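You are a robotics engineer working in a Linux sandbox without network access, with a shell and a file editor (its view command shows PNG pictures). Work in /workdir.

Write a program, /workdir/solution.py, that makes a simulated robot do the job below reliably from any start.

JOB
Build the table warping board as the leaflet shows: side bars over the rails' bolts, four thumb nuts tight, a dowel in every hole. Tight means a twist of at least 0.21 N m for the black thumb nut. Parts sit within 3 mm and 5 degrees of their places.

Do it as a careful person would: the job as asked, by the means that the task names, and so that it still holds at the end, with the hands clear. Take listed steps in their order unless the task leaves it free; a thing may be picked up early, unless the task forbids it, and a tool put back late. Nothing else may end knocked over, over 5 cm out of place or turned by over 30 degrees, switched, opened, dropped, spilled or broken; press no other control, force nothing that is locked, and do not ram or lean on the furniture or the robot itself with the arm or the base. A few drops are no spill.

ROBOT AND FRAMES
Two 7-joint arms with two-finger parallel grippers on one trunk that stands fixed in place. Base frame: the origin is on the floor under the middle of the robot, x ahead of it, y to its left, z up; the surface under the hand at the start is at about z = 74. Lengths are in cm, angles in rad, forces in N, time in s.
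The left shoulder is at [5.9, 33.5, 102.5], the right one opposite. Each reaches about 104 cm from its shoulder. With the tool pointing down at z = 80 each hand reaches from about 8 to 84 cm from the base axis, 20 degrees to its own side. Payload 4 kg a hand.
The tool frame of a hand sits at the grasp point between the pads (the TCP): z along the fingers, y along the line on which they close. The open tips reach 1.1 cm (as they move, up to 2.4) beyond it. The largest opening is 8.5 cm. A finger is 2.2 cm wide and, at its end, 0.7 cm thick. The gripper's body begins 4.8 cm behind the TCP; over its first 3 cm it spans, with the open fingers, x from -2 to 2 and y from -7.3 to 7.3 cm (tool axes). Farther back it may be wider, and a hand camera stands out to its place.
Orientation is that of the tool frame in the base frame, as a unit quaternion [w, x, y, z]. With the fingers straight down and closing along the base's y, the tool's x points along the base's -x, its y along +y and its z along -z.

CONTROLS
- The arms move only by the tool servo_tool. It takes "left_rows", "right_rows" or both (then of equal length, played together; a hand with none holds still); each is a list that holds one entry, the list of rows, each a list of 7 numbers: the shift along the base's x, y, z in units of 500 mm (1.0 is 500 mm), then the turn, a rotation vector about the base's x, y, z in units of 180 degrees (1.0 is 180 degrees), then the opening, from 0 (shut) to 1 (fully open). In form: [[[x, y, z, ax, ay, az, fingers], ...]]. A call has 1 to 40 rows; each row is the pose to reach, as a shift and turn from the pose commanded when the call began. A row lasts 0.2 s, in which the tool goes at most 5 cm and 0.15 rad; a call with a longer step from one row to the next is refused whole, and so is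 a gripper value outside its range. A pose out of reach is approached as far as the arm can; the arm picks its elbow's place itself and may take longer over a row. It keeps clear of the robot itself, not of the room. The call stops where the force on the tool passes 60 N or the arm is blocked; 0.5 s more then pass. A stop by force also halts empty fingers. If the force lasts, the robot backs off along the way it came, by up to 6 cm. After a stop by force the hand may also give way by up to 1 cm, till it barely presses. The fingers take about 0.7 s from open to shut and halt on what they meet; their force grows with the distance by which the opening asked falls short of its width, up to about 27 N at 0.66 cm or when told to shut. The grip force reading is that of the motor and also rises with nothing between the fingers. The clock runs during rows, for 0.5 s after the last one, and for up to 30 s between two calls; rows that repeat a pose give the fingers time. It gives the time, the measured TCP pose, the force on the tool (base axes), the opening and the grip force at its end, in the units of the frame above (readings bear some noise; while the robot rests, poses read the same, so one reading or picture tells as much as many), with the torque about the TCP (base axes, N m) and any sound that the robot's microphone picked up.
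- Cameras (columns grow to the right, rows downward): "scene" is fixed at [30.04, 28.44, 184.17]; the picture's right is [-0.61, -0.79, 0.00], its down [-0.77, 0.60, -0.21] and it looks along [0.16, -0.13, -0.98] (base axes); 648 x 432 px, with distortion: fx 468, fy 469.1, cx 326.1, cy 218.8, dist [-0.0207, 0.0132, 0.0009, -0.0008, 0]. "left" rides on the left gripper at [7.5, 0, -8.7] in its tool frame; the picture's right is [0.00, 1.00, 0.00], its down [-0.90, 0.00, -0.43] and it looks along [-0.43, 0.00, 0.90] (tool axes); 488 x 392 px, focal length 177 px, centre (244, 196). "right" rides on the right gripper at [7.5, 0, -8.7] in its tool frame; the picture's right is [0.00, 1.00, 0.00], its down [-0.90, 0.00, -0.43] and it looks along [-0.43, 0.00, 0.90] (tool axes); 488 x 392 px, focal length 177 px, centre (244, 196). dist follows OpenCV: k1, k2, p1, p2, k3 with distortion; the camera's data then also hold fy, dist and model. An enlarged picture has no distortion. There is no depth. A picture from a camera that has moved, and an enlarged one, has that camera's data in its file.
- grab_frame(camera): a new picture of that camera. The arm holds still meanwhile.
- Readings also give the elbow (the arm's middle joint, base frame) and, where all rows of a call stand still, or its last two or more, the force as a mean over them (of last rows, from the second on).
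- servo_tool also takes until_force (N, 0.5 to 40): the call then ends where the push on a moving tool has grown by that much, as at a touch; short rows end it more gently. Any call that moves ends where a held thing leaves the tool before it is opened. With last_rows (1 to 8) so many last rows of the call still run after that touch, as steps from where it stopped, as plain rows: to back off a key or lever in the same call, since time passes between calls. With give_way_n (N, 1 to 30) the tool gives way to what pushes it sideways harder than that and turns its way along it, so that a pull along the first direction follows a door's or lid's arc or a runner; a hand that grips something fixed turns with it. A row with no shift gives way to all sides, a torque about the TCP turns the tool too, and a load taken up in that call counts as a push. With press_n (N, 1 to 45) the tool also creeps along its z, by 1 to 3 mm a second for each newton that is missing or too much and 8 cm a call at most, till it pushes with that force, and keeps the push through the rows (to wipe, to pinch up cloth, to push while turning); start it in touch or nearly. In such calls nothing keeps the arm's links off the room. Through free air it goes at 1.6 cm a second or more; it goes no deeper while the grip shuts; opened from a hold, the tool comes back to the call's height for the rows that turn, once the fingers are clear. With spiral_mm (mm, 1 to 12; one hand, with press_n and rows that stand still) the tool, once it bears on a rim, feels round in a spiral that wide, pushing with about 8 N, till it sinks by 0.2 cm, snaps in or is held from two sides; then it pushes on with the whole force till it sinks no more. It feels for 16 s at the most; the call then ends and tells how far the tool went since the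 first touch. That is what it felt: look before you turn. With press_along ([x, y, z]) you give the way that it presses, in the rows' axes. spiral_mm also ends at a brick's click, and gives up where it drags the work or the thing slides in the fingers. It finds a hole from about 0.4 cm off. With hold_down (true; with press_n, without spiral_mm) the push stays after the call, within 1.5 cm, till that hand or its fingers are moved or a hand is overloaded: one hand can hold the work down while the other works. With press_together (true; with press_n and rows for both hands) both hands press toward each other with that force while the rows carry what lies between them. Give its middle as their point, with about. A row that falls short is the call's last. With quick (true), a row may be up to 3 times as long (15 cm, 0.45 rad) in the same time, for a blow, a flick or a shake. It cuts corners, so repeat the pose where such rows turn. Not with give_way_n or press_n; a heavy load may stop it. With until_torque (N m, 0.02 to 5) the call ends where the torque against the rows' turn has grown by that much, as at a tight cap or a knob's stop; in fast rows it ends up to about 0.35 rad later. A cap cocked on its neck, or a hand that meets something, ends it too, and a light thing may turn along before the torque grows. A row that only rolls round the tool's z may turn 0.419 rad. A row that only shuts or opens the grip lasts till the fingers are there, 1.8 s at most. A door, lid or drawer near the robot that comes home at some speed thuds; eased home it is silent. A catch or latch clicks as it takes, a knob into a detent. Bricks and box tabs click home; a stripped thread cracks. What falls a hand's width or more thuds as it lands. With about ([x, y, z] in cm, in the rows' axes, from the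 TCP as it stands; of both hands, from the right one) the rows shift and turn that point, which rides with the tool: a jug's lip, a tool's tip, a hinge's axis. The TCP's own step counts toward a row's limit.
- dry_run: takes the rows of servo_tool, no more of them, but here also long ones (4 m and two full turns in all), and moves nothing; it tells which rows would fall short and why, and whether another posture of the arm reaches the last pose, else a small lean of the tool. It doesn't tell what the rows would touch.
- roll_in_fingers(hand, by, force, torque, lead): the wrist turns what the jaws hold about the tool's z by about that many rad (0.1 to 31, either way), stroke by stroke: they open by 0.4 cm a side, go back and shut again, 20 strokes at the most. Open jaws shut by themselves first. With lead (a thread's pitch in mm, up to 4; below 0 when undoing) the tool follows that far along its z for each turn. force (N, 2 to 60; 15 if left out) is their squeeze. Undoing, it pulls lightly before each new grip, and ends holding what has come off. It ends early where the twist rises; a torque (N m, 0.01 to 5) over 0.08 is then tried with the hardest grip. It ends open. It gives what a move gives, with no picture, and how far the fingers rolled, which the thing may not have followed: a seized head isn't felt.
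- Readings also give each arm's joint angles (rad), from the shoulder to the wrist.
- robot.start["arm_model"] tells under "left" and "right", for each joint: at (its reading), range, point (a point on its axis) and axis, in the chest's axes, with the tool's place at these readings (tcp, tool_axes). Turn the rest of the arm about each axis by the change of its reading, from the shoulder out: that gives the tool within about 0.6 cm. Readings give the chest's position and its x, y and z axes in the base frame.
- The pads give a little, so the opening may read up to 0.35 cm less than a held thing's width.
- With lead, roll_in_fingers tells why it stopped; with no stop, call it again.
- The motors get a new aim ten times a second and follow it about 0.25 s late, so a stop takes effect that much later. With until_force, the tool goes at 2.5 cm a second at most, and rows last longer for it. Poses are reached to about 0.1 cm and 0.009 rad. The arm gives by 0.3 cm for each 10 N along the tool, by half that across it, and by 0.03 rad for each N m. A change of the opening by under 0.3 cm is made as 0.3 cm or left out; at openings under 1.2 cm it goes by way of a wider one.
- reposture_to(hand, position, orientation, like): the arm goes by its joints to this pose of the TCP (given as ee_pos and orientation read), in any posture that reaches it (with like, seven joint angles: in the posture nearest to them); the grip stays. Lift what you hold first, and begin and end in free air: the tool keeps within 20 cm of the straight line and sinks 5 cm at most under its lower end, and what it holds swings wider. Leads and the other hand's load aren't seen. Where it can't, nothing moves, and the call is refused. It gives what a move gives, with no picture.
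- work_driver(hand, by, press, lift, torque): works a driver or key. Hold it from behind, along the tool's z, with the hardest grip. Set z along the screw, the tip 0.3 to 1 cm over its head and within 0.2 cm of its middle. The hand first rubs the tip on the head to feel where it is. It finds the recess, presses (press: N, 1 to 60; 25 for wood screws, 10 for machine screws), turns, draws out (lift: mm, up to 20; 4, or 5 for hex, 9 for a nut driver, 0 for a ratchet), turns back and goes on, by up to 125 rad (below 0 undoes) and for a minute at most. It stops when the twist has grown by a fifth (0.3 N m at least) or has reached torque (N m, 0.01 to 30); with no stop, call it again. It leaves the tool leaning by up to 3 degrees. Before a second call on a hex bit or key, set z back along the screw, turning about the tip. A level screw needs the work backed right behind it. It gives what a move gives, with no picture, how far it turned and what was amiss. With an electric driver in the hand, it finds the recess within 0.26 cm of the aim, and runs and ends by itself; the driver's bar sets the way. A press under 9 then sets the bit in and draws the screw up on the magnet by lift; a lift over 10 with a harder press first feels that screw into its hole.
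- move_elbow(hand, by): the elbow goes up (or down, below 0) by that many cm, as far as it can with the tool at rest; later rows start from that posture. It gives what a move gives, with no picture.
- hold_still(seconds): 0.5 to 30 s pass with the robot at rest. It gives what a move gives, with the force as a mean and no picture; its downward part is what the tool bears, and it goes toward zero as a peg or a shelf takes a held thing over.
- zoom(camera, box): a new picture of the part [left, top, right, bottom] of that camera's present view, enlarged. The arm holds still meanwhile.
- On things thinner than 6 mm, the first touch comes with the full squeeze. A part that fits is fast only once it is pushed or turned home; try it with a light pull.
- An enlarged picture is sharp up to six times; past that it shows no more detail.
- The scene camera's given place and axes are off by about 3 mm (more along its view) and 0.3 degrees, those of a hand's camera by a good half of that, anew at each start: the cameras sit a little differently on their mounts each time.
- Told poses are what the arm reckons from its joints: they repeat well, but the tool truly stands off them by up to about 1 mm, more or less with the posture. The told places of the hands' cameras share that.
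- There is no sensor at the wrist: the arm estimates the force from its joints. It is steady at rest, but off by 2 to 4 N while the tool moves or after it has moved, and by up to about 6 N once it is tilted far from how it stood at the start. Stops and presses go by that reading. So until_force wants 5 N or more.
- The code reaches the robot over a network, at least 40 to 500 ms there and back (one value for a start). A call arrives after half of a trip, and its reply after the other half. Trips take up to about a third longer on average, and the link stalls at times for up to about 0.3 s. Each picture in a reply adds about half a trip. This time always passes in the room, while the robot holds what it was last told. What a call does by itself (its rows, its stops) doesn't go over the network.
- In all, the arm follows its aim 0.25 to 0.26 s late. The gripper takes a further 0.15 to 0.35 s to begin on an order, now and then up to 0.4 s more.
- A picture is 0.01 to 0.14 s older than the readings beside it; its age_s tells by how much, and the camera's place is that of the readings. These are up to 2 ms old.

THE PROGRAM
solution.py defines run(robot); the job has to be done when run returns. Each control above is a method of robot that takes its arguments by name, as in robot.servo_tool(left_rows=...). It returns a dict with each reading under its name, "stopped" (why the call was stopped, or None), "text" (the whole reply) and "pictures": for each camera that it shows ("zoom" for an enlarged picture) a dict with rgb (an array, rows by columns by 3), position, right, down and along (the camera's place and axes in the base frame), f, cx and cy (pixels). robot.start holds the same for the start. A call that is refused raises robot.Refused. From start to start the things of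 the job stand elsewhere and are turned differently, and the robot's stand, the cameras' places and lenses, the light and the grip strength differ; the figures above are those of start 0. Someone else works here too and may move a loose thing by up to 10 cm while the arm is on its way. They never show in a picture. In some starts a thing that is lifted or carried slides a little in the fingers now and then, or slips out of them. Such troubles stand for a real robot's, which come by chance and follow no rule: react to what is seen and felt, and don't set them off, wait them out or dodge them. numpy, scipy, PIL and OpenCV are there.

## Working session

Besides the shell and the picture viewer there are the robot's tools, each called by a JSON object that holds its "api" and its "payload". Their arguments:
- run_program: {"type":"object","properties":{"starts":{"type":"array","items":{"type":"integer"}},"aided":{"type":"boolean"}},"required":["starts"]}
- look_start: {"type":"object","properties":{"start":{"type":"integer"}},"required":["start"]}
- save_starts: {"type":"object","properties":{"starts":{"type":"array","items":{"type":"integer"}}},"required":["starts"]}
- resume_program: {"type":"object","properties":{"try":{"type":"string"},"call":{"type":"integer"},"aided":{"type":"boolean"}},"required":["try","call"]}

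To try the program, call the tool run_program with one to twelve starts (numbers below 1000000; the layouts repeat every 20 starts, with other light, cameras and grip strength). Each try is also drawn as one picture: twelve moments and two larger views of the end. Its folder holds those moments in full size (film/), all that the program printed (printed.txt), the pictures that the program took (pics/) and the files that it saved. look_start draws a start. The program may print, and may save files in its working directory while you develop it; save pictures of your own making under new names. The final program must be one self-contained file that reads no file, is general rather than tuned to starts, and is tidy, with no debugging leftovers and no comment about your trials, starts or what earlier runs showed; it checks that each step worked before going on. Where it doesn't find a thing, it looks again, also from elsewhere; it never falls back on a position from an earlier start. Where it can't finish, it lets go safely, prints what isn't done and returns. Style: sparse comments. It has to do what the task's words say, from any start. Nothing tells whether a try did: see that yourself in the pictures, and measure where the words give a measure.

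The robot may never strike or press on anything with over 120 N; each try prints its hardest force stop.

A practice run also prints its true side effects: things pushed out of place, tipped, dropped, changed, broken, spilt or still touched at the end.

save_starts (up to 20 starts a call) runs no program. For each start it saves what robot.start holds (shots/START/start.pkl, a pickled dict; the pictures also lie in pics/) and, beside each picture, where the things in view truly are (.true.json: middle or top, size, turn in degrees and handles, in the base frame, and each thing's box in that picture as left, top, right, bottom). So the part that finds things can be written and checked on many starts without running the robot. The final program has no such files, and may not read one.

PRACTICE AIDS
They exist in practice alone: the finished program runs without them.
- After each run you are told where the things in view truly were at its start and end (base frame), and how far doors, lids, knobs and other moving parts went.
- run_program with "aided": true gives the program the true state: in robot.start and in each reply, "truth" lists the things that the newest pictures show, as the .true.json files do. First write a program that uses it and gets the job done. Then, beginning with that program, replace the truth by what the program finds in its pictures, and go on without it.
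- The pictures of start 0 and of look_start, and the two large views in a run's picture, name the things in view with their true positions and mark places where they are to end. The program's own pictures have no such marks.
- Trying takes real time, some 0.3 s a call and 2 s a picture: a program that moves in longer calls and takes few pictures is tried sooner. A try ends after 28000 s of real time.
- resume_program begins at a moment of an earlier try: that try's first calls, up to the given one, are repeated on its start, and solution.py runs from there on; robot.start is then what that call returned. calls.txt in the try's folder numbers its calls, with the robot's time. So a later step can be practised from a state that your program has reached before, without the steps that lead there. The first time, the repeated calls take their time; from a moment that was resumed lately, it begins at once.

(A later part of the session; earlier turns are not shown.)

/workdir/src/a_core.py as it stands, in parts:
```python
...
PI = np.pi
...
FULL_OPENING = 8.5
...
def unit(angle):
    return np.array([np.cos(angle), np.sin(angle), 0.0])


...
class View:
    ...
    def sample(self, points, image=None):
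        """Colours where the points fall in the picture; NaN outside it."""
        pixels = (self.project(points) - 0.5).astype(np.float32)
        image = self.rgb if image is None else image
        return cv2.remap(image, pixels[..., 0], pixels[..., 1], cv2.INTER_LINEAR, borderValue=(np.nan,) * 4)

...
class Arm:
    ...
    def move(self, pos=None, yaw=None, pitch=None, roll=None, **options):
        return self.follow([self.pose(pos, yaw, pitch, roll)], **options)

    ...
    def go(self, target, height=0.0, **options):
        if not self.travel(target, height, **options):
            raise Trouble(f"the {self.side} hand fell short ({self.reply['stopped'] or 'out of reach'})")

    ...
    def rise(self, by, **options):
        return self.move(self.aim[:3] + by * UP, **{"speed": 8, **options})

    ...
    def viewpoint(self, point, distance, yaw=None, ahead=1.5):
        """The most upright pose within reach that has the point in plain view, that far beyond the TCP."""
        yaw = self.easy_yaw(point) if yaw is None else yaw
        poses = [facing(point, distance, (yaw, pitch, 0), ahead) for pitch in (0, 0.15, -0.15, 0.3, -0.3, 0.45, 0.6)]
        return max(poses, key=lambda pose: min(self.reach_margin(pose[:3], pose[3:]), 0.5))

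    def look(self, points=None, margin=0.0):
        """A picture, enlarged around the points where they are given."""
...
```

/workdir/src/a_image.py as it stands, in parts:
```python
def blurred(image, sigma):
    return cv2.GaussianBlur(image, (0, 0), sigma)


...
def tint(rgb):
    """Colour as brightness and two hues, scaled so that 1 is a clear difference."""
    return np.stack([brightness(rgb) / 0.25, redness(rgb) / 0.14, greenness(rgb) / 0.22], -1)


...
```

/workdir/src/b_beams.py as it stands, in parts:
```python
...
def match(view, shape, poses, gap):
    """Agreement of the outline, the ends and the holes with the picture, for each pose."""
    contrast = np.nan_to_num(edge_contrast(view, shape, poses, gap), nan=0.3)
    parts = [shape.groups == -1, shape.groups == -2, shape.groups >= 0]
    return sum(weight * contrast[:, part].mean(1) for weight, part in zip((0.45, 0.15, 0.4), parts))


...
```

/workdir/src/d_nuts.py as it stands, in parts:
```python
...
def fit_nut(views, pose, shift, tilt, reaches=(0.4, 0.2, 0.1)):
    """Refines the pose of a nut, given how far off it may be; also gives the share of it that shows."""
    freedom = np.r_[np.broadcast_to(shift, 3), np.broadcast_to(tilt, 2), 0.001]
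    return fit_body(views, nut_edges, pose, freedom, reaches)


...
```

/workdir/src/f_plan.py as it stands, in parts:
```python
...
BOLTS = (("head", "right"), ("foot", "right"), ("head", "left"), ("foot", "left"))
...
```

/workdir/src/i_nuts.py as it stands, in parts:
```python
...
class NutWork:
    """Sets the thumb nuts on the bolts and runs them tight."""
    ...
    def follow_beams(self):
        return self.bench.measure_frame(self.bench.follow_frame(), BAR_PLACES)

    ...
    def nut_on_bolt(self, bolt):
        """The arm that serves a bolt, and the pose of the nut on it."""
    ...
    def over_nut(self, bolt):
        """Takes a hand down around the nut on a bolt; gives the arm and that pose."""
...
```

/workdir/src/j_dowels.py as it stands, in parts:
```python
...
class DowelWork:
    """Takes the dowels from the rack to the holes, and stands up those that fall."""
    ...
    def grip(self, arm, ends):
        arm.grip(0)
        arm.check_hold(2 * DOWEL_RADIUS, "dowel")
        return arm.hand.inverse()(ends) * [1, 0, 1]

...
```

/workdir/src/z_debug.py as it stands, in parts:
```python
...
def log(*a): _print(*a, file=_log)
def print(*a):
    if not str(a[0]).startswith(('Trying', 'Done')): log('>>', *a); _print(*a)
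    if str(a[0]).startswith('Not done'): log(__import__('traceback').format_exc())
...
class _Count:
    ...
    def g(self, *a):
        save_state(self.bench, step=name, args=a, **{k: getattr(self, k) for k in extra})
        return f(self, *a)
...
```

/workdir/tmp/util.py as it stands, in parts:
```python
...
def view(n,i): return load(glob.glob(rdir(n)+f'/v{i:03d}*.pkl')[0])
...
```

```bash
cd /workdir && cat > tmp/p_retest.py <<'E'

def _facet(view, nut, ref):
    ang = np.arange(360) * PI / 180
    ways = np.array([unit(a + ref) for a in ang]); offs = np.linspace(1.15, 1.6, 61)
    prof = view.sample(nut.pos + ways[:, None] * offs[:, None], tint(blurred(view.rgb, 0.8)).astype(np.float32))
    st = np.linalg.norm(np.gradient(ndimage.gaussian_filter1d(np.nan_to_num(prof), 2, 1), axis=1), axis=-1)
    r = offs[st.argmax(1)]; r = np.clip(r - ndimage.median_filter(r, 31, mode='wrap'), -0.05, 0.05)
    c = np.mean(r * np.exp(12j * ang))
    return round(np.degrees(np.angle(c)) / 12, 1), round(abs(c), 4)
def _retest(self):
    w = NutWork(self.bench); w.threaded = set(BOLTS)
    def facet(bolt):
        w.follow_beams()
        arm, nut = w.nut_on_bolt(bolt)
        arm.go(arm.viewpoint(nut.pos, 9, ahead=6.5), opening=FULL_OPENING)
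        v = arm.look(nut.pos, 2.0)
        return _facet(v, fit_nut([v], nut, (0.3, 0.3, 0.01), 0.001)[0], w.beams['head'].yaw)
    for bolt in BOLTS:
        before = facet(bolt)
        arm, pose = w.over_nut(bolt)
        m0 = arm.reply[arm.side + '_moment'][2]; arm.grip(0); y0 = arm.angles[0]
        out = []
        for k in range(16):
            arm.move(yaw=arm.aim[3] - 0.035, rest=3)
            out.append('%.2f/%.2f' % (arm.width, arm.reply[arm.side + '_moment'][2] - m0))
        arm.grip(4.2); arm.rise(3)
        print('RETEST', bolt, before, facet(bolt), round(y0 - arm.angles[0], 2), *out)
DowelWork.fill_all = _retest
E
./mk 53.473 413 tmp/p_retest.py
```

```text
(no output)
```

{"api": "resume_program", "payload": {"try": "053_start473", "call": 413, "aided": true}}

```text
start 473: the program ran to its end; ended at 1671 s after 179 calls; force stops 0; side effects: none; picture: runs/057_start473/film.png
truly, at the start (base frame, cm): head rail middle [50.5, 11.8, 75.7], turned -91.0 degrees; foot rail middle [45.0, 42.8, 76.3], turned -4.0 degrees; side bar middle [45.6, 49.8, 75.8], turned -94.0 degrees; side bar middle [46.1, 56.7, 75.8], turned -94.0 degrees; birch dowel middle [39.5, -10.7, 80.3], turned -90.0 degrees; birch dowel middle [39.5, -15.2, 80.3], turned -90.0 degrees; birch dowel middle [39.5, -19.7, 80.3], turned -90.0 degrees; birch dowel middle [39.5, -24.2, 80.3], turned -90.0 degrees; birch dowel middle [44.0, -10.7, 80.3], turned -90.0 degrees; birch dowel middle [44.0, -15.2, 80.3], turned -90.0 degrees; birch dowel middle [44.0, -19.7, 80.3], turned -90.0 degrees; birch dowel middle [44.0, -24.2, 80.3], turned -90.0 degrees; birch dowel middle [48.5, -10.7, 80.3], turned -90.0 degrees; birch dowel middle [48.5, -15.2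, 80.3], turned -90.0 degrees; birch dowel middle [48.5, -19.7, 80.3], turned -90.0 degrees; birch dowel middle [48.5, -24.2, 80.3], turned -90.0 degrees
truly, at the end (base frame, cm): head rail middle [48.9, 12.5, 75.7], turned -100.0 degrees; foot rail middle [25.4, 16.6, 75.7], turned -100.0 degrees; side bar middle [34.4, -1.2, 75.2], turned -100.0 degrees; side bar middle [39.9, 30.3, 75.2], turned -100.0 degrees; birch dowel middle [39.5, -10.7, 80.3], turned -90.0 degrees; birch dowel middle [39.5, -15.2, 80.3], turned -90.0 degrees; birch dowel middle [39.5, -19.7, 80.3], turned -90.0 degrees; birch dowel middle [39.5, -24.2, 80.3], turned -90.0 degrees; birch dowel middle [44.0, -10.7, 80.3], turned -90.0 degrees; birch dowel middle [44.0, -15.2, 80.3], turned -90.0 degrees; birch dowel middle [44.0, -19.7, 80.3], turned -90.0 degrees; birch dowel middle [44.0, -24.2, 80.3], turned -90.0 degrees; birch dowel middle [48.5, -10.7, 80.3], turned -90.0 degrees; birch dowel middle [48.5, -15.2, 80.3], turned -90.0 degrees; birch dowel middle [48.5, -19.7, 80.3], turned -90.0 degrees; birch dowel middle [48.5, -24.2, 80.3], turned -90.0 degrees
RETEST ('head', 'right') (np.float64(2.1), np.float64(0.0093)) (np.float64(-5.7), np.float64(0.0096)) 1.2 2.79/0.13 2.79/0.16 2.79/0.02 2.75/0.00 2.75/-0.02 2.75/0.03 2.73/-0.05 2.73/-0.15 2.68/-0.24 2.64/-0.12 2.60/-0.03 2.60/-0.04 2.60/0.29 2.60/0.03 2.60/0.03 2.60/-0.03
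RETEST ('foot', 'right') (np.float64(-8.6), np.float64(0.0096)) (np.float64(11.5), np.float64(0.0093)) 1.2 2.73/0.13 2.73/0.07 2.68/0.01 2.64/-0.18 2.60/-0.12 2.60/0.05 2.60/0.40 2.60/-0.09 2.60/0.07 2.64/0.14 2.64/0.39 2.64/-0.03 2.64/0.19 2.64/0.08 2.68/-0.17 2.68/-0.15
RETEST ('head', 'left') (np.float64(-11.6), np.float64(0.0098)) (np.float64(3.1), np.float64(0.011)) 1.21 2.64/0.26 2.64/0.42 2.64/0.69 2.64/0.33 2.64/0.34 2.64/0.57 2.64/0.30 2.64/0.38 2.68/0.66 2.68/0.67 2.73/0.42 2.73/0.52 2.75/0.29 2.75/0.32 2.75/0.45 2.75/0.32
RETEST ('foot', 'left') (np.float64(-2.0), np.float64(0.0093)) (np.float64(11.5), np.float64(0.0098)) 1.2 2.64/0.18 2.64/0.15 2.60/0.17 2.60/0.44 2.60/0.24 2.60/0.29 2.60/0.21 2.60/0.57 2.60/0.25 2.64/0.35 2.64/0.45 2.64/0.51 2.64/0.43 2.64/0.39 2.64/0.60 2.68/0.63
dowels done
```

```bash
cd /workdir && python3 - <<'E'
import re, numpy as np
rows=[]
for l in open('runs/057_start473/log.txt'):
    m=re.match(r'  \[(\d+)\] (\w) \[(.*?)\] \[(.*?)\] F \[(.*?)\] M \[(.*?)\] w ([\d.]+)',l)
    if m:
        rows.append((float(m[7]),float(m[6].split(',')[2]),float(m[4].split()[0]),np.array(m[5].split(),float)))
    elif l.startswith('>> RETEST'):
        free=[r[1] for r in rows if r[0]>4]; g=[r for r in rows if r[0]<3]
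        print('free',np.round(np.mean(free),2),np.round(np.std(free),2),len(free),'| grip',[r[1] for r in g], 'mean',np.round(np.mean([r[1] for r in g[1:]]),2))
        print('   Fxy', [round(float(np.hypot(*r[3][:2])),1) for r in g])
        rows=[]
import glob
for run in ('05[03]','049'):
  a=[];b=[]
  for f in glob.glob(f'runs/{run}_start*/log.txt'):
    for l in open(f):
        if l.startswith('rolled'):
            n=l.split()
            if n[3]=='2' : a.append(float(n[1]))
  print(np.percentile(a,[0,10,25,50,75,90,97,100]).round(3),len(a))
E
grep -h -E "twist|slip" runs/05[03]_start*/log.txt | sed 's/.*fingers rolled/fingers rolled/' | sed 's/[0-9.]\+/N/' | sort | uniq -c | sort -rn | head
```

```text
free -0.01 0.1 17 | grip [0.2, 0.25, 0.28, 0.14, 0.12, 0.1, 0.15, 0.07, -0.03, -0.12, 0.0, 0.09, 0.08, 0.41, 0.15, 0.15, 0.09] mean 0.12
   Fxy [1.5, 1.9, 3.2, 3.9, 1.1, 0.7, 1.0, 1.9, 1.8, 2.3, 1.9, 1.3, 2.8, 2.9, 1.6, 2.1, 2.8]
free -0.04 0.1 14 | grip [0.23, 0.31, 0.25, 0.19, 0.0, 0.06, 0.23, 0.58, 0.09, 0.25, 0.32, 0.57, 0.15, 0.37, 0.26, 0.01, 0.03] mean 0.23
   Fxy [1.3, 1.2, 4.1, 1.8, 1.7, 4.1, 2.5, 3.6, 2.3, 3.2, 0.7, 3.1, 4.3, 3.5, 3.0, 3.6, 2.9]
free -0.0 0.09 14 | grip [0.13, 0.23, 0.39, 0.66, 0.3, 0.31, 0.54, 0.27, 0.35, 0.63, 0.64, 0.39, 0.49, 0.26, 0.29, 0.42, 0.29] mean 0.4
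   Fxy [1.2, 0.9, 1.3, 1.2, 0.6, 0.8, 2.3, 2.1, 0.7, 1.4, 0.6, 1.6, 1.6, 0.5, 1.2, 1.9, 1.3]
free -0.02 0.08 23 | grip [-0.09, 0.11, 0.08, 0.1, 0.37, 0.17, 0.22, 0.14, 0.5, 0.18, 0.28, 0.38, 0.44, 0.36, 0.32, 0.53, 0.56] mean 0.3
   Fxy [1.1, 0.6, 1.5, 2.5, 0.1, 0.7, 0.5, 2.7, 2.4, 2.5, 1.2, 1.1, 3.5, 2.5, 1.3, 1.8, 1.9]
[0.    0.017 0.017 0.035 0.297 0.685 0.999 4.73 ] 73
[0.    0.017 0.017 0.035 0.192 0.384 0.497 0.646] 20
     75 fingers rolled: N strokes: 2 stopped: the twist at the wrist rose to the torque asked for
     65 fingers rolled: N strokes: 3 stopped: the twist at the wrist rose to the torque asked for
      5 fingers rolled: N strokes: 4 stopped: the twist at the wrist rose to the torque asked for
      1 fingers rolled: N strokes: 5 stopped: the twist at the wrist rose to the torque asked for
      1 fingers rolled: N strokes: 3 stopped: it turns too hard, or the strokes slip, at about 0.30 N m
```

```bash
cd /workdir && cat build.sh && wc -l src/* && cat src/i_nuts.py
```

```text
#!/bin/bash
# ./build.sh            final program (log lines stripped);  ./build.sh debug [extra.py]
cd /workdir
if [ -n "$1" ]; then
  cat src/[a-y]_*.py src/z_debug.py $2 > solution.py
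else
  cat src/[a-y]_*.py | grep -v '^ *log(' > solution.py
fi
python3 -c "import ast;ast.parse(open('solution.py').read())"
   393 src/a_core.py
   160 src/a_image.py
   231 src/b_beams.py
    32 src/c_calib.py
   117 src/d_nuts.py
   163 src/e_dowels.py
   143 src/f_plan.py
   244 src/g_bench.py
   151 src/h_frame.py
   337 src/i_nuts.py
   357 src/j_dowels.py
    18 src/k_run.py
    57 src/z_debug.py
  2403 total


NUT_WIDTH, NUT_LEAD, NUT_TURNS = 2.68, 0.1, 42.0
NUT_TORQUES = (0.33, 0.29, 0.26)
NUT_BODY = np.vstack([NUT_RADIUS * circle(8) - depth * UP for depth in (0, NUT_HEIGHT)])
# How far the fingertips go past the middle of a nut, and how far they are shifted upward along their width.
BITES = ((0.55, 0), (0.3, 0), (0.12, 0), (0.12, 0.3), (0.08, 0.6))
# A nut let go at the first five of these tilts settles upright, at the next four on its edge, at the last upside down.
RELAY_TILTS = np.array([0, 3, -3, 5, -5, 10, -10, 12, -12, 20]) * PI / 20
# The pitch is that of the hand against the nut, the gap that between the hand and other things.
NutGrasp = namedtuple("NutGrasp", "arm opening pose pitch gap")


class NutWork:
    """Sets the thumb nuts on the bolts and runs them tight."""

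    def __init__(self, bench):
        self.bench, self.beams = bench, bench.beams
        self.brought, self.threaded, self.blocked = set(), set(), []
        self.skins = {opening: hand_skin(opening) for opening in (4.2, 3.4)}

    def fit_all(self):
        bench = self.bench
        bench.attempt(lambda: calibrate(bench.right, bench.locate("right"), CLEAR_HEIGHT), bench.let_go, 3)
        bench.find_rack()
        for bolt in BOLTS:
            bench.attempt(lambda: self.fit(bolt), self.recover, 8)

    def recover(self):
        """Looks for the nut where the lower hand is."""
        place = min(self.bench.arms, key=lambda arm: arm.pos[2]).pos
        self.bench.let_go()
        self.bench.spot_nuts(self.bench.lookout(np.maximum(place - [3, 0, 0], [32, -40, 0])))

    def follow_beams(self):
        return self.bench.measure_frame(self.bench.follow_frame(), BAR_PLACES)

    def fit(self, bolt):
        self.follow_beams()
        for _ in range(8):
            if bolt not in self.brought:
                self.bring(bolt)
        self.tighten(bolt)
        if bolt == BOLTS[0]:
            self.square(bolt)

    def bolt_point(self, bolt):
        """Where a bolt passes the upper face of its bar."""
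        rail, bar = bolt
        on_rail = self.beams[rail](bolt_place("head", bar))
        on_bar = self.beams[bar]([12 * np.sign(self.beams[bar].inverse()(on_rail)[0]), 0, THICK])
        return at_height(on_bar + np.clip(on_rail - on_bar, -0.1, 0.1) / 2, TABLE + THICK)

    def examine(self, arm, point, level=False):
        """The pose of the nut near a point, from two pictures; None if there is no nut."""
        arm.go(arm.viewpoint(point, 15.5, ahead=5.5), CLEAR_HEIGHT, opening=FULL_OPENING)
        views = [arm.look(point, 4.5)]
        spots = spots_near(views[0], point)
        nut, share = max((fit_nut(views, Pose.flat(top, 0), 0.5, 0.05) for top in spots), key=lambda fit: fit[1])
        log("nut 1", nut.pos, round(share, 2))
        if share < 0.55 and len(spots) == 1:
            return None
        eye = views[0].origin - arm.pos
        places = [at_height(nut.pos - eye + way, arm.aim[2]) for way in 7.5 * circle(8)]
        places = [place for place in places if arm.reach_margin(place, arm.aim[3:]) > 0] or [arm.aim[:3]]

        def worth(place):
            sight = np.linspace(nut.pos, (nut.pos + place + eye) / 2, 6)
            return apart(sight[:, None], self.bench.dowels()).min(initial=3) + 0.5 * min(apart(place, arm.pos), 8)

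        arm.move(max(places, key=worth))
        views.append(arm.look(nut.pos, 3.0))
        nut, share = fit_nut(views, nut, 0.5, 0.01) if level else fit_loose_nut(views, nut.pos)
        log("nut 2", nut(NUT_MIDDLE), round(np.arccos(nut.axes[2, 2].clip(-1, 1)), 3), round(share, 2))
        return nut if share > (0.58 if level else 0.68) and nut(NUT_MIDDLE)[2] > TABLE + 0.1 else None

    def loose_nuts(self, bolt):
        """Finds nuts one by one: the plain ones first, of those any on the frame, then what lies well for this bolt."""
        bench = self.bench
        places = bench.lookouts(bench.rack.mean(0) - [8, 0, 0])
        fitted = np.reshape([self.bolt_point(other) for other in self.brought], (-1, 3))
        passed, missing = fitted, len(BOLTS) - len(fitted)
        while missing:
            spots = bench.nuts[apart(bench.nuts[:, None], passed).min(1, initial=9) > 2]
            if len(spots):
                far = apart(spots, bench.left.shoulder) * (1 if bolt[1] == "right" else -1)
                worth = far + 100 * bench.over_frame(spots[:, :3], 3) + 1000 * np.minimum(spots[:, 3], 1.15)
                point = spots[np.argmax(worth), :3]
                passed, bench.nuts = np.vstack([passed, point]), bench.nuts[apart(bench.nuts, point) > 0]
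                arm = bench.nearest_arm(at_height(point, CLEAR_HEIGHT))
                nut = self.examine(arm, point)
                if nut is not None and apart(fitted, nut.pos).min(initial=9) > 1:
                    bench.note_nut(nut(NUT_MIDDLE) - NUT_MIDDLE)
                    passed, missing = np.vstack([passed, nut(NUT_MIDDLE)]), missing - 1
                    yield nut, self.surroundings(arm, nut(NUT_MIDDLE))
            elif (arm := next(places, None)) is not None:
                bench.spot_nuts(arm)
            else:
                return

    def surroundings(self, arm, middle):
        """The obstacles around a nut; what is not bare table is taken to be as high as the tray."""
        grid, known = plane_grid(at_height(middle, TABLE + BOARD), 5.0, 0.5), self.bench.obstacles()
        raised = ~bare_table(arm.look(middle, 6.0), grid, 2.0) & (apart(grid, middle) > NUT_RADIUS + 0.5)
        return np.vstack([known[apart(known, middle) > 0.01], cylinders(grid[raised] - 0.25 * UP, 0.1)])

    def grasps(self, nut, obstacles):
        """The ways to take a nut across its rim, best first."""
        middle, options = nut(NUT_MIDDLE), []
        pitches, spins = np.arange(-20, 20) * PI / 20, np.arange(24) * PI / 12
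        for pitch, spin, opening in itertools.product(pitches, spins, self.skins):
            axes, skin = nut.axes @ tool_axes((spin, pitch, 0)), self.skins[opening]
            if axes[2, 2] > -0.66 or abs(axes[2, 1]) > 0.5:
                continue
            for depth, shift in BITES:
                tips = middle + axes @ [shift * np.sign(axes[2, 0]), 0, depth]
                if (tips + skin @ axes.T)[:, 2].min() < TABLE + 0.1:
                    continue
                gap = clearance(skin, tips, tool_angles(axes, 0), obstacles)
                gap -= sum(apart(tips, other.pos) < 1.5 and abs(axes[:, 1] @ other.axes[:, 1]) > 0.9
                           for other in self.blocked)
                worth = (4 * min(gap, 0.5) + depth - shift + 0.2 * opening
                         - 1.5 * abs(wrap(pitch, PI / 2)) - abs(axes[2, 1]))
                for arm in self.bench.arms:
                    pose = np.r_[tips - tip_depth(NUT_WIDTH) * axes[:, 2], tool_angles(axes, arm.easy_yaw(tips))]
                    if arm.can_work(pose, CLEAR_HEIGHT):
                        options.append((worth - arm.effort(pose), NutGrasp(arm, opening, pose, pitch, gap)))
                if gap > 0.5:
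                    break
        return [grasp for _, grasp in sorted(options, key=lambda option: -option[0])]

    def landings(self, point, tilt, obstacles, arm, pitch):
        """The poses, easiest first, in which a hand can set a nut on a bolt (no tilt given) or on the table."""
        pitch, found = wrap(pitch + (tilt or 0)), []
        if abs(pitch) > (0.32 if tilt is None else 0.8):
            return found
        for yaw in arm.easy_yaw(point) + np.array(sorted(np.linspace(-2.1, 2.1, 15), key=abs)):
            angles, tips = (yaw, pitch, 0), [point + UP + back * unit(yaw) for back in (0, 2)]
            poses = [facing(at, tip_depth(NUT_WIDTH), angles, 0) for at in tips]
            if (all(arm.can_work(pose, CLEAR_HEIGHT) for pose in poses)
                    and all(clearance(self.skins[4.2], at, angles, obstacles) > 0.8 for at in tips)):
                found.append(poses[0])
        return found

    def plan(self, bolt):
        """A nut and a way to take it to the bolt, or else into the frame, there to lie as nearly upright as may be."""
        relays = self.bench.middle([[6, 0, 0], [0, 3, 0], [-6, 0, 0]])
        goals = [(self.bolt_point(bolt), None)] + [(point, tilt) for tilt in RELAY_TILTS for point in relays]
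        best, best_gap = None, -np.inf
        for nut, obstacles in self.loose_nuts(bolt):
            grasps = self.grasps(nut, obstacles)
            for point, tilt in goals:
                near = self.bench.dowels() if tilt is None else obstacles
                landings = functools.lru_cache(None)(functools.partial(self.landings, point, tilt, near))
                for grasp in grasps:
                    ends = landings(grasp.arm, grasp.pitch) if grasp.gap > best_gap else ()
                    end = next((end for end in ends if grasp.arm.can_turn(grasp.pose, end)), None)
                    if end is not None:
                        best, best_gap = (nut, obstacles, grasp, point, end[3], tilt), grasp.gap
                        if best_gap > 0.15:
                            return best
        if best is None:
            raise Trouble("no thumb nut is to be seen within reach")
        return best

    def bring(self, bolt):
        nut, obstacles, grasp, point, yaw, tilt = self.plan(bolt)
        log("plan", grasp.arm.side, grasp.opening, grasp.pose[:3], np.degrees(grasp.pose[3:]).round(), round(grasp.pitch, 2), round(grasp.gap, 2), np.degrees(yaw).round(), point, tilt)
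        if grasp.gap < -0.2:
            return self.drag(nut, obstacles)
        arm, held = grasp.arm, self.pick(nut, grasp)
        if tilt is None:
            self.put_on(arm, held, point, yaw)
            self.brought.add(bolt)
        else:
            goal = nut_pose(point, yaw, tilt)
            goal.pos[2] += TABLE - goal(NUT_BODY)[:, 2].min()
            end = arm.pose_for(goal, held, yaw)
            self.bench.carry(arm, held(NUT_BODY), detours(arm.aim, end))
            arm.lower(end[2] - 0.3)
            self.bench.note_nut(at_height(point, TABLE + NUT_HEIGHT))
        arm.grip(4.0)
        arm.rise(3)

    def drag(self, nut, obstacles):
        """Slides a nut toward more room."""
        middle, heights, skin, options = nut(NUT_MIDDLE), nut(NUT_BODY)[:, 2], hand_skin(0), []
        for way, yaw, arm in itertools.product(circle(16), np.arange(8) * PI / 8, self.bench.arms):
            tips, angles = at_height(middle + 0.4 * way, heights.max()), (arm.yaw_near(middle, yaw, PI), 0, 0)
            pose = np.r_[tips + tip_depth(0) * UP, angles]
            if arm.can_work(pose, CLEAR_HEIGHT):
                gap = min(clearance(skin, tips + step * way, angles, obstacles, 0.1) for step in (0, 2, 4))
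                room = room_at(at_height(middle, heights.min()) + np.outer([1, 2.5, 4], way), obstacles, 0)
                options.append((8 * min(gap, 0.3) + np.minimum(room, 3).sum() - arm.effort(pose), arm, pose, 4 * way))
        if not options:
            raise Trouble("a thumb nut cannot be got at")
        _, arm, pose, stroke = max(options, key=lambda option: option[0])
        log("drag nut", arm.side, pose, stroke)
        self.bench.drag(arm, pose, stroke)
        self.bench.nuts = self.bench.nuts[apart(self.bench.nuts, middle) > 1]
        self.bench.note_nut(middle - NUT_MIDDLE + 0.8 * stroke)

    def pick(self, nut, grasp):
        """Grips a nut; gives its pose in the hand."""
        arm, across = grasp.arm, tool_axes(grasp.pose[3:])[:, 1]
        back = np.r_[UP - across[2] * across, 0, 0, 0]
        arm.go(grasp.pose + 3 * back, CLEAR_HEIGHT, opening=grasp.opening, speed=12)
        found, share = fit_nut([arm.look(nut.pos, 3.0)], nut, (0.4, 0.4, 0.05), 0.01)
        log("nut 3", found.pos - nut.pos, share)
        if share < 0.5:
            raise Trouble("the thumb nut has moved")
        pose = grasp.pose + np.r_[found.pos - nut.pos, 0, 0, 0]
        arm.go(pose + 1.6 * back, speed=6)
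        if arm.lower(pose[:3], force=8) > 0.3:
            self.blocked.append(Pose(found(NUT_MIDDLE), arm.axes))
            raise Trouble("something is in the way at the thumb nut")
        arm.grip(0)
        arm.check_hold(NUT_WIDTH, "thumb nut")
        self.bench.nuts = self.bench.nuts[apart(self.bench.nuts, nut(NUT_MIDDLE)) > 1]
        return Pose(arm.hand.inverse()(found.pos) * [1, 0, 1], tool_axes((0, grasp.pitch, 0)).T)

    def put_on(self, arm, held, point, yaw):
        """Carries the nut in the fingers to a bolt and lowers it over the tip."""
        def above(gap, back):
            top = point + (BOLT_TOP - THICK + NUT_HEIGHT + gap) * UP + back * unit(yaw)
            return arm.pose_for(Pose.flat(top, yaw), held, yaw)

        def see():
            arm.check_hold(NUT_WIDTH, "thumb nut")
            view = arm.look([point, arm.hand(held.pos)], 2.5)
            nut, share = fit_held_nut(view, arm.hand * held)
            log("in hand", (arm.hand * held).inverse()(nut.pos), round(nut.tilt, 3), round(share, 2), nut.pos - point)
            if share < 0.6:
                raise Trouble("the thumb nut cannot be made out in the fingers")
            return view, arm.hand.inverse() * nut

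        def sunk():
            return arm.hand(held.pos)[2] < point[2] + BOLT_TOP - THICK + NUT_HEIGHT - 0.21

        self.bench.carry(arm, held(NUT_BODY), detours(arm.aim, above(1.2, 2.0)))
        for _ in range(3):
            arm.go(above(1.2, 2.0), speed=6)
            view, held = see()
            point, clear = fit_bolt(view, point)
            log("bolt", point, round(clear, 2))
            if clear < 0.5:
                raise Trouble("the bolt is not where it was")
            # The hand gives a little toward its camera as it presses.
            arm.settle(above(0.3, 0.04), [held(-NUT_HEIGHT * UP)], speed=6)
            arm.lower(above(-1.0, 0)[2], speed=1.0)
            log("nut down", arm.hand(held.pos)[2] - point[2] - 2.4)
            if not sunk():
                arm.move(press_n=8, spiral_mm=4, press_along=[0, 0, -1], rest=2)
                log("spiral", arm.hand(held.pos) - point - 2.4 * UP)
            held = see()[1]
            if sunk() and arm.hand(held.pos)[2] > point[2] + NUT_HEIGHT + 0.1 and apart(arm.hand(held.pos), point) < 1:
                return
            arm.rise(1.5, speed=4)
        raise Trouble("the thumb nut does not go over its bolt")

    def nut_on_bolt(self, bolt):
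        """The arm that serves a bolt, and the pose of the nut on it."""
        point = self.bolt_point(bolt) + 1.7 * UP
        arm = self.bench.nearest_arm(point + 1.4 * UP)
        nut = self.examine(arm, point, level=True)
        if nut is None or apart(nut.pos, point) > 1.1 or not -0.47 < nut.pos[2] - point[2] < 0.8:
            if bolt not in self.threaded:
                self.brought.discard(bolt)
            raise Trouble("the thumb nut is not on its bolt")
        log("on bolt", nut.pos - self.bolt_point(bolt))
        return arm, nut

    def over_nut(self, bolt):
        """Takes a hand down around the nut on a bolt; gives the arm and that pose."""
        arm, nut = self.nut_on_bolt(bolt)
        pose = arm.pose(nut.pos + (tip_depth(NUT_WIDTH) - 1.0) * UP, arm.easy_yaw(nut.pos) + 1.2)
        arm.go(pose + [0, 0, 1.8, 0, 0, 0], CLEAR_HEIGHT, opening=4.2, speed=12)
        if arm.lower(pose[2], force=8) > 0.3:
            raise Trouble("something is in the way at a bolt")
        return arm, pose

    def run_down(self, arm, pose, slack):
        """Turns a nut with at most this slack until it has twice stood the twist; gives how often it did."""
        total, stops, slips = 0.0, 0, 0
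        while stops < 2 and slips < 6:
            arm.go(pose - [0, 0, min(total, slack) * NUT_LEAD / (2 * PI), 0, 0, 0], opening=4.2)
            reply = self.bench.robot.roll_in_fingers(hand=arm.side, by=5.1, force=15, lead=10 * NUT_LEAD,
                                                     torque=NUT_TORQUES[min(slips, 2)])
            arm.read(reply, anew=True)
            arm.adopt()
            arm.opening = arm.width
            stop = reply["stopped"] or ""
            if stop and "twist" not in stop and "strokes slip" not in stop:
                raise Trouble(f"a thumb nut could not be turned ({stop})")
            total += abs(reply.get("fingers rolled", 0)) if stop else 5.1
            # A weak grip slips round a tight nut before the full twist is reached.
            if "twist" in stop:
                stops += 1
            elif stop or stops or total > slack:
                slips += 1
            log("rolled", reply.get("fingers rolled"), round(total, 1), stops, slips, arm.pos - pose[:3])
        arm.rise(3, opening=4.2)
        return stops

    def tighten(self, bolt):
        stops = self.run_down(*self.over_nut(bolt), NUT_TURNS)
        if stops:
            self.threaded.add(bolt)
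        down = self.nut_on_bolt(bolt)[1].pos[2] < self.bolt_point(bolt)[2] + NUT_HEIGHT + 0.26
        if down:
            self.threaded.add(bolt)
        if bolt not in self.threaded:
            self.brought.discard(bolt)
        if stops < 2 or not down:
            raise Trouble("a thumb nut does not come tight")

    def square(self, bolt):
        """The first tight nut sets the frame's angles: if they are off, it is eased, moved and tightened again."""
        for tolerance in np.linspace(0.12, 0.22, 6):
            if not self.follow_beams():
                continue
            head, bar = self.beams["head"], self.beams[bolt[1]]
            far_end = min((head.inverse() * bar)([[-12, 0, 0], [12, 0, 0]]), key=lambda end: end[1])
            shear = (far_end - bolt_place("foot", bolt[1]))[0]
            log("shear", round(shear, 2))
            if abs(shear) < tolerance:
                return
            arm, pose = self.over_nut(bolt)
            arm.move(yaw=pose[3] - 1.5)
            arm.grip(0)
            arm.move(pose[:3] + 0.02 * UP, pose[3])
            pose[:3] += 0.8 * shear * head.axes[:, 0]
            arm.move(pose[:3], speed=1, rest=2)
            arm.grip(4.2)
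            if self.run_down(arm, pose, 3.0) < 2:
                raise Trouble("a thumb nut does not come tight again")
        raise Trouble("the frame does not come square")
```

```bash
cd /workdir && cat tmp/p_retest.py && cat mk && cat src/z_debug.py
```

```text
def _facet(view, nut, ref):
    ang = np.arange(360) * PI / 180
    ways = np.array([unit(a + ref) for a in ang]); offs = np.linspace(1.15, 1.6, 61)
    prof = view.sample(nut.pos + ways[:, None] * offs[:, None], tint(blurred(view.rgb, 0.8)).astype(np.float32))
    st = np.linalg.norm(np.gradient(ndimage.gaussian_filter1d(np.nan_to_num(prof), 2, 1), axis=1), axis=-1)
    r = offs[st.argmax(1)]; r = np.clip(r - ndimage.median_filter(r, 31, mode='wrap'), -0.05, 0.05)
    c = np.mean(r * np.exp(12j * ang))
    return round(np.degrees(np.angle(c)) / 12, 1), round(abs(c), 4)
def _retest(self):
    w = NutWork(self.bench); w.threaded = set(BOLTS)
    def facet(bolt):
        w.follow_beams()
        arm, nut = w.nut_on_bolt(bolt)
        arm.go(arm.viewpoint(nut.pos, 9, ahead=6.5), opening=FULL_OPENING)
        v = arm.look(nut.pos, 2.0)
        return _facet(v, fit_nut([v], nut, (0.3, 0.3, 0.01), 0.001)[0], w.beams['head'].yaw)
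    for bolt in BOLTS:
        before = facet(bolt)
        arm, pose = w.over_nut(bolt)
        m0 = arm.reply[arm.side + '_moment'][2]; arm.grip(0); y0 = arm.angles[0]
        out = []
        for k in range(16):
            arm.move(yaw=arm.aim[3] - 0.035, rest=3)
            out.append('%.2f/%.2f' % (arm.width, arm.reply[arm.side + '_moment'][2] - m0))
        arm.grip(4.2); arm.rise(3)
        print('RETEST', bolt, before, facet(bolt), round(y0 - arm.angles[0], 2), *out)
DowelWork.fill_all = _retest
#!/bin/bash
# ./mk RUN.START CALL [patch.py] : debug build that goes on from a saved state
cd /workdir
( [ -n "$3" ] && cat $3; python3 tmp/mkstate.py $1 $2; cat tmp/res.py ) > tmp/_res.py
./build.sh d tmp/_res.py


# ---- debug only
import pickle as _pk, time as _tm
np.set_printoptions(suppress=True, precision=2, linewidth=200)
_n = [0]
_log = open('log.txt', 'w', buffering=1)
_print = print
def log(*a): _print(*a, file=_log)
def print(*a):
    if not str(a[0]).startswith(('Trying', 'Done')): log('>>', *a); _print(*a)
    if str(a[0]).startswith('Not done'): log(__import__('traceback').format_exc())
_calls = [0]; _truth = [None]
def dump(view, name=''):
    d = dict(view.__dict__, truth=_truth[0]); d['rgb'] = np.minimum(d['rgb'], 255).astype(np.uint8)
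    _pk.dump(d, open(f'v{_n[0]:03d}{name}.pkl', 'wb')); _n[0] += 1
_read = Arm.read
def _rd(self, reply, anew=False):
    _read(self, reply, anew)
    extra = [l for l in reply['text'].split('\n') if not l.startswith(('left_', 'right_', 'chest', 'clock', 'left joints', 'right joints'))]
    log(f"  [{reply['clock']:.0f}] {self.side[0]}", self.pos, np.degrees(self.angles).round(1), 'F', np.array(reply[self.side+'_ft_force']), 'M', reply[self.side+'_moment'], 'w', self.width, 'j', self.joints.round(1), *extra)
Arm.read = _rd
_look = Arm.look
def _lk(self, *a, **k):
    v = _look(self, *a, **k); log('  view', _n[0], 'call', _calls[0]); dump(v); return v
Arm.look = _lk
def save_state(bench, **more):
    d = dict(beams={k: (p.pos, p.axes) for k, p in bench.beams.items()}, rack=bench.rack, rack_body=bench.rack_body, backdrop=bench.backdrop, standing=bench.standing, nuts=bench.nuts, mounts=[a.mount for a in bench.arms], cal=[a.calibrated for a in bench.arms], **more)
    _pk.dump(d, open(f'state{_calls[0]:04d}.pkl', 'wb')); log('STATE', _calls[0])
def load_state(bench, d):
    bench.beams.update({k: Pose(*p) for k, p in d['beams'].items()})
    bench.rack, bench.standing = (np.array(d[k], float).reshape(-1, 3) for k in ('rack', 'standing'))
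    bench.nuts = np.array([(list(n) + [2.0])[:4] for n in d['nuts']], float).reshape(-1, 4)
    bench.rack_body = np.array(d.get('rack_body', []), float).reshape(-1, 3)
    bench.backdrop = np.array(d.get('backdrop', []), float).reshape(-1, 4)
    for a, m, c in zip(bench.arms, d['mounts'], d['cal']): a.mount, a.calibrated = np.array(m), c
class _Count:
    def __init__(self, robot): self._r = robot
    def __getattr__(self, k):
        v = getattr(self._r, k)
        if k in ('start', 'Refused'): return v
        def f(**a):
            _calls[0] += 1
            if _calls[0] > 1700: raise SystemExit('call cap')
            r = v(**a); _truth[0] = r.get('truth')
            return r
        return f
_init = Bench.__init__
def _bi(self, robot): _init(self, _Count(robot))
Bench.__init__ = _bi
def _wrap(cls, name, **extra):
    f = getattr(cls, name)
    def g(self, *a):
        save_state(self.bench, step=name, args=a, **{k: getattr(self, k) for k in extra})
        return f(self, *a)
    setattr(cls, name, g)
_wrap(NutWork, 'fit_all'); _wrap(NutWork, 'fit', brought=1); _wrap(DowelWork, 'fill', filled=1, hole=1)
```

```bash
cd /workdir && ls runs | tail -8 && ls runs/057_start473 | grep -v '^v[0-9]' | head -20 && grep -h RETEST runs/05[67]*/printed.txt | cut -c1-330; grep -h -m3 "twist at the wrist" runs/053_start473/log.txt | cut -c1-900
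```

```text
053_start507
053_start533
053_start535
053_start539
054_start498
055_start498
056_start473
057_start473
calls.txt
film
film.png
log.txt
pics
printed.txt
solution.py
RETEST ('head', 'right') [(0.008, 0.24), (0.033, 0.2), (0.053, 0.16), (0.076, 0.02), (0.093, 0.22), (0.115, 0.2), (0.137, 0.25), (0.152, 0.27)]
RETEST ('foot', 'right') [(0.012, 0.13), (0.03, 0.19), (0.054, 0.11), (0.07, 0.08), (0.098, -0.04), (0.116, -0.08), (0.136, 0.0), (0.152, -0.09)]
RETEST ('head', 'left') [(0.01, 0.26), (0.033, 0.07), (0.049, 0.14), (0.075, 0.38)]
RETEST ('foot', 'left') [(0.011, 0.09), (0.028, 0.31), (0.045, 0.45)]
RETEST ('head', 'right') (np.float64(2.1), np.float64(0.0093)) (np.float64(-5.7), np.float64(0.0096)) 1.2 2.79/0.13 2.79/0.16 2.79/0.02 2.75/0.00 2.75/-0.02 2.75/0.03 2.73/-0.05 2.73/-0.15 2.68/-0.24 2.64/-0.12 2.60/-0.03 2.60/-0.04 2.60/0.29 2.60/0.03 2.60/0.03 2.60/-0.03
RETEST ('foot', 'right') (np.float64(-8.6), np.float64(0.0096)) (np.float64(11.5), np.float64(0.0093)) 1.2 2.73/0.13 2.73/0.07 2.68/0.01 2.64/-0.18 2.60/-0.12 2.60/0.05 2.60/0.40 2.60/-0.09 2.60/0.07 2.64/0.14 2.64/0.39 2.64/-0.03 2.64/0.19 2.64/0.08 2.68/-0.17 2.68/-0.15
RETEST ('head', 'left') (np.float64(-11.6), np.float64(0.0098)) (np.float64(3.1), np.float64(0.011)) 1.21 2.64/0.26 2.64/0.42 2.64/0.69 2.64/0.33 2.64/0.34 2.64/0.57 2.64/0.30 2.64/0.38 2.68/0.66 2.68/0.67 2.73/0.42 2.73/0.52 2.75/0.29 2.75/0.32 2.75/0.45 2.75/0.32
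RETEST ('foot', 'left') (np.float64(-2.0), np.float64(0.0093)) (np.float64(11.5), np.float64(0.0098)) 1.2 2.64/0.18 2.64/0.15 2.60/0.17 2.60/0.44 2.60/0.24 2.60/0.29 2.60/0.21 2.60/0.57 2.60/0.25 2.64/0.35 2.64/0.45 2.64/0.51 2.64/0.43 2.64/0.39 2.64/0.60 2.68/0.63
  [519] r [50.29 -1.   79.35] [193.    0.3  -0.3] F [1.3 1.8 1.3] M [-0.39, 0.32, -0.01] w 3.92 j [ 0.6  0.8 -0.   1.5  0.   0.8 -0.4] fingers rolled: 2.374 strokes: 3 stopped: the twist at the wrist rose to the torque asked for
  [534] r [50.42 -1.06 79.36] [280.7   0.1   0.1] F [0.5 0.7 1.7] M [-0.21, 0.15, 0.04] w 3.92 j [ 0.4  0.9 -0.4  1.4  0.4  0.9  0.8] fingers rolled: 0.017 strokes: 2 stopped: the twist at the wrist rose to the torque asked for
  [587] l [50.37 -1.27 79.29] [141.4   0.1  -0. ] F [-1.   0.3  0.6] M [-0.15, -0.16, -0.03] w 4.2 j [ 0.5  0.9 -0.3  1.4  0.3  0.9 -0.2] fingers rolled: 1.885 strokes: 3 stopped: the twist at the wrist rose to the torque asked for
```

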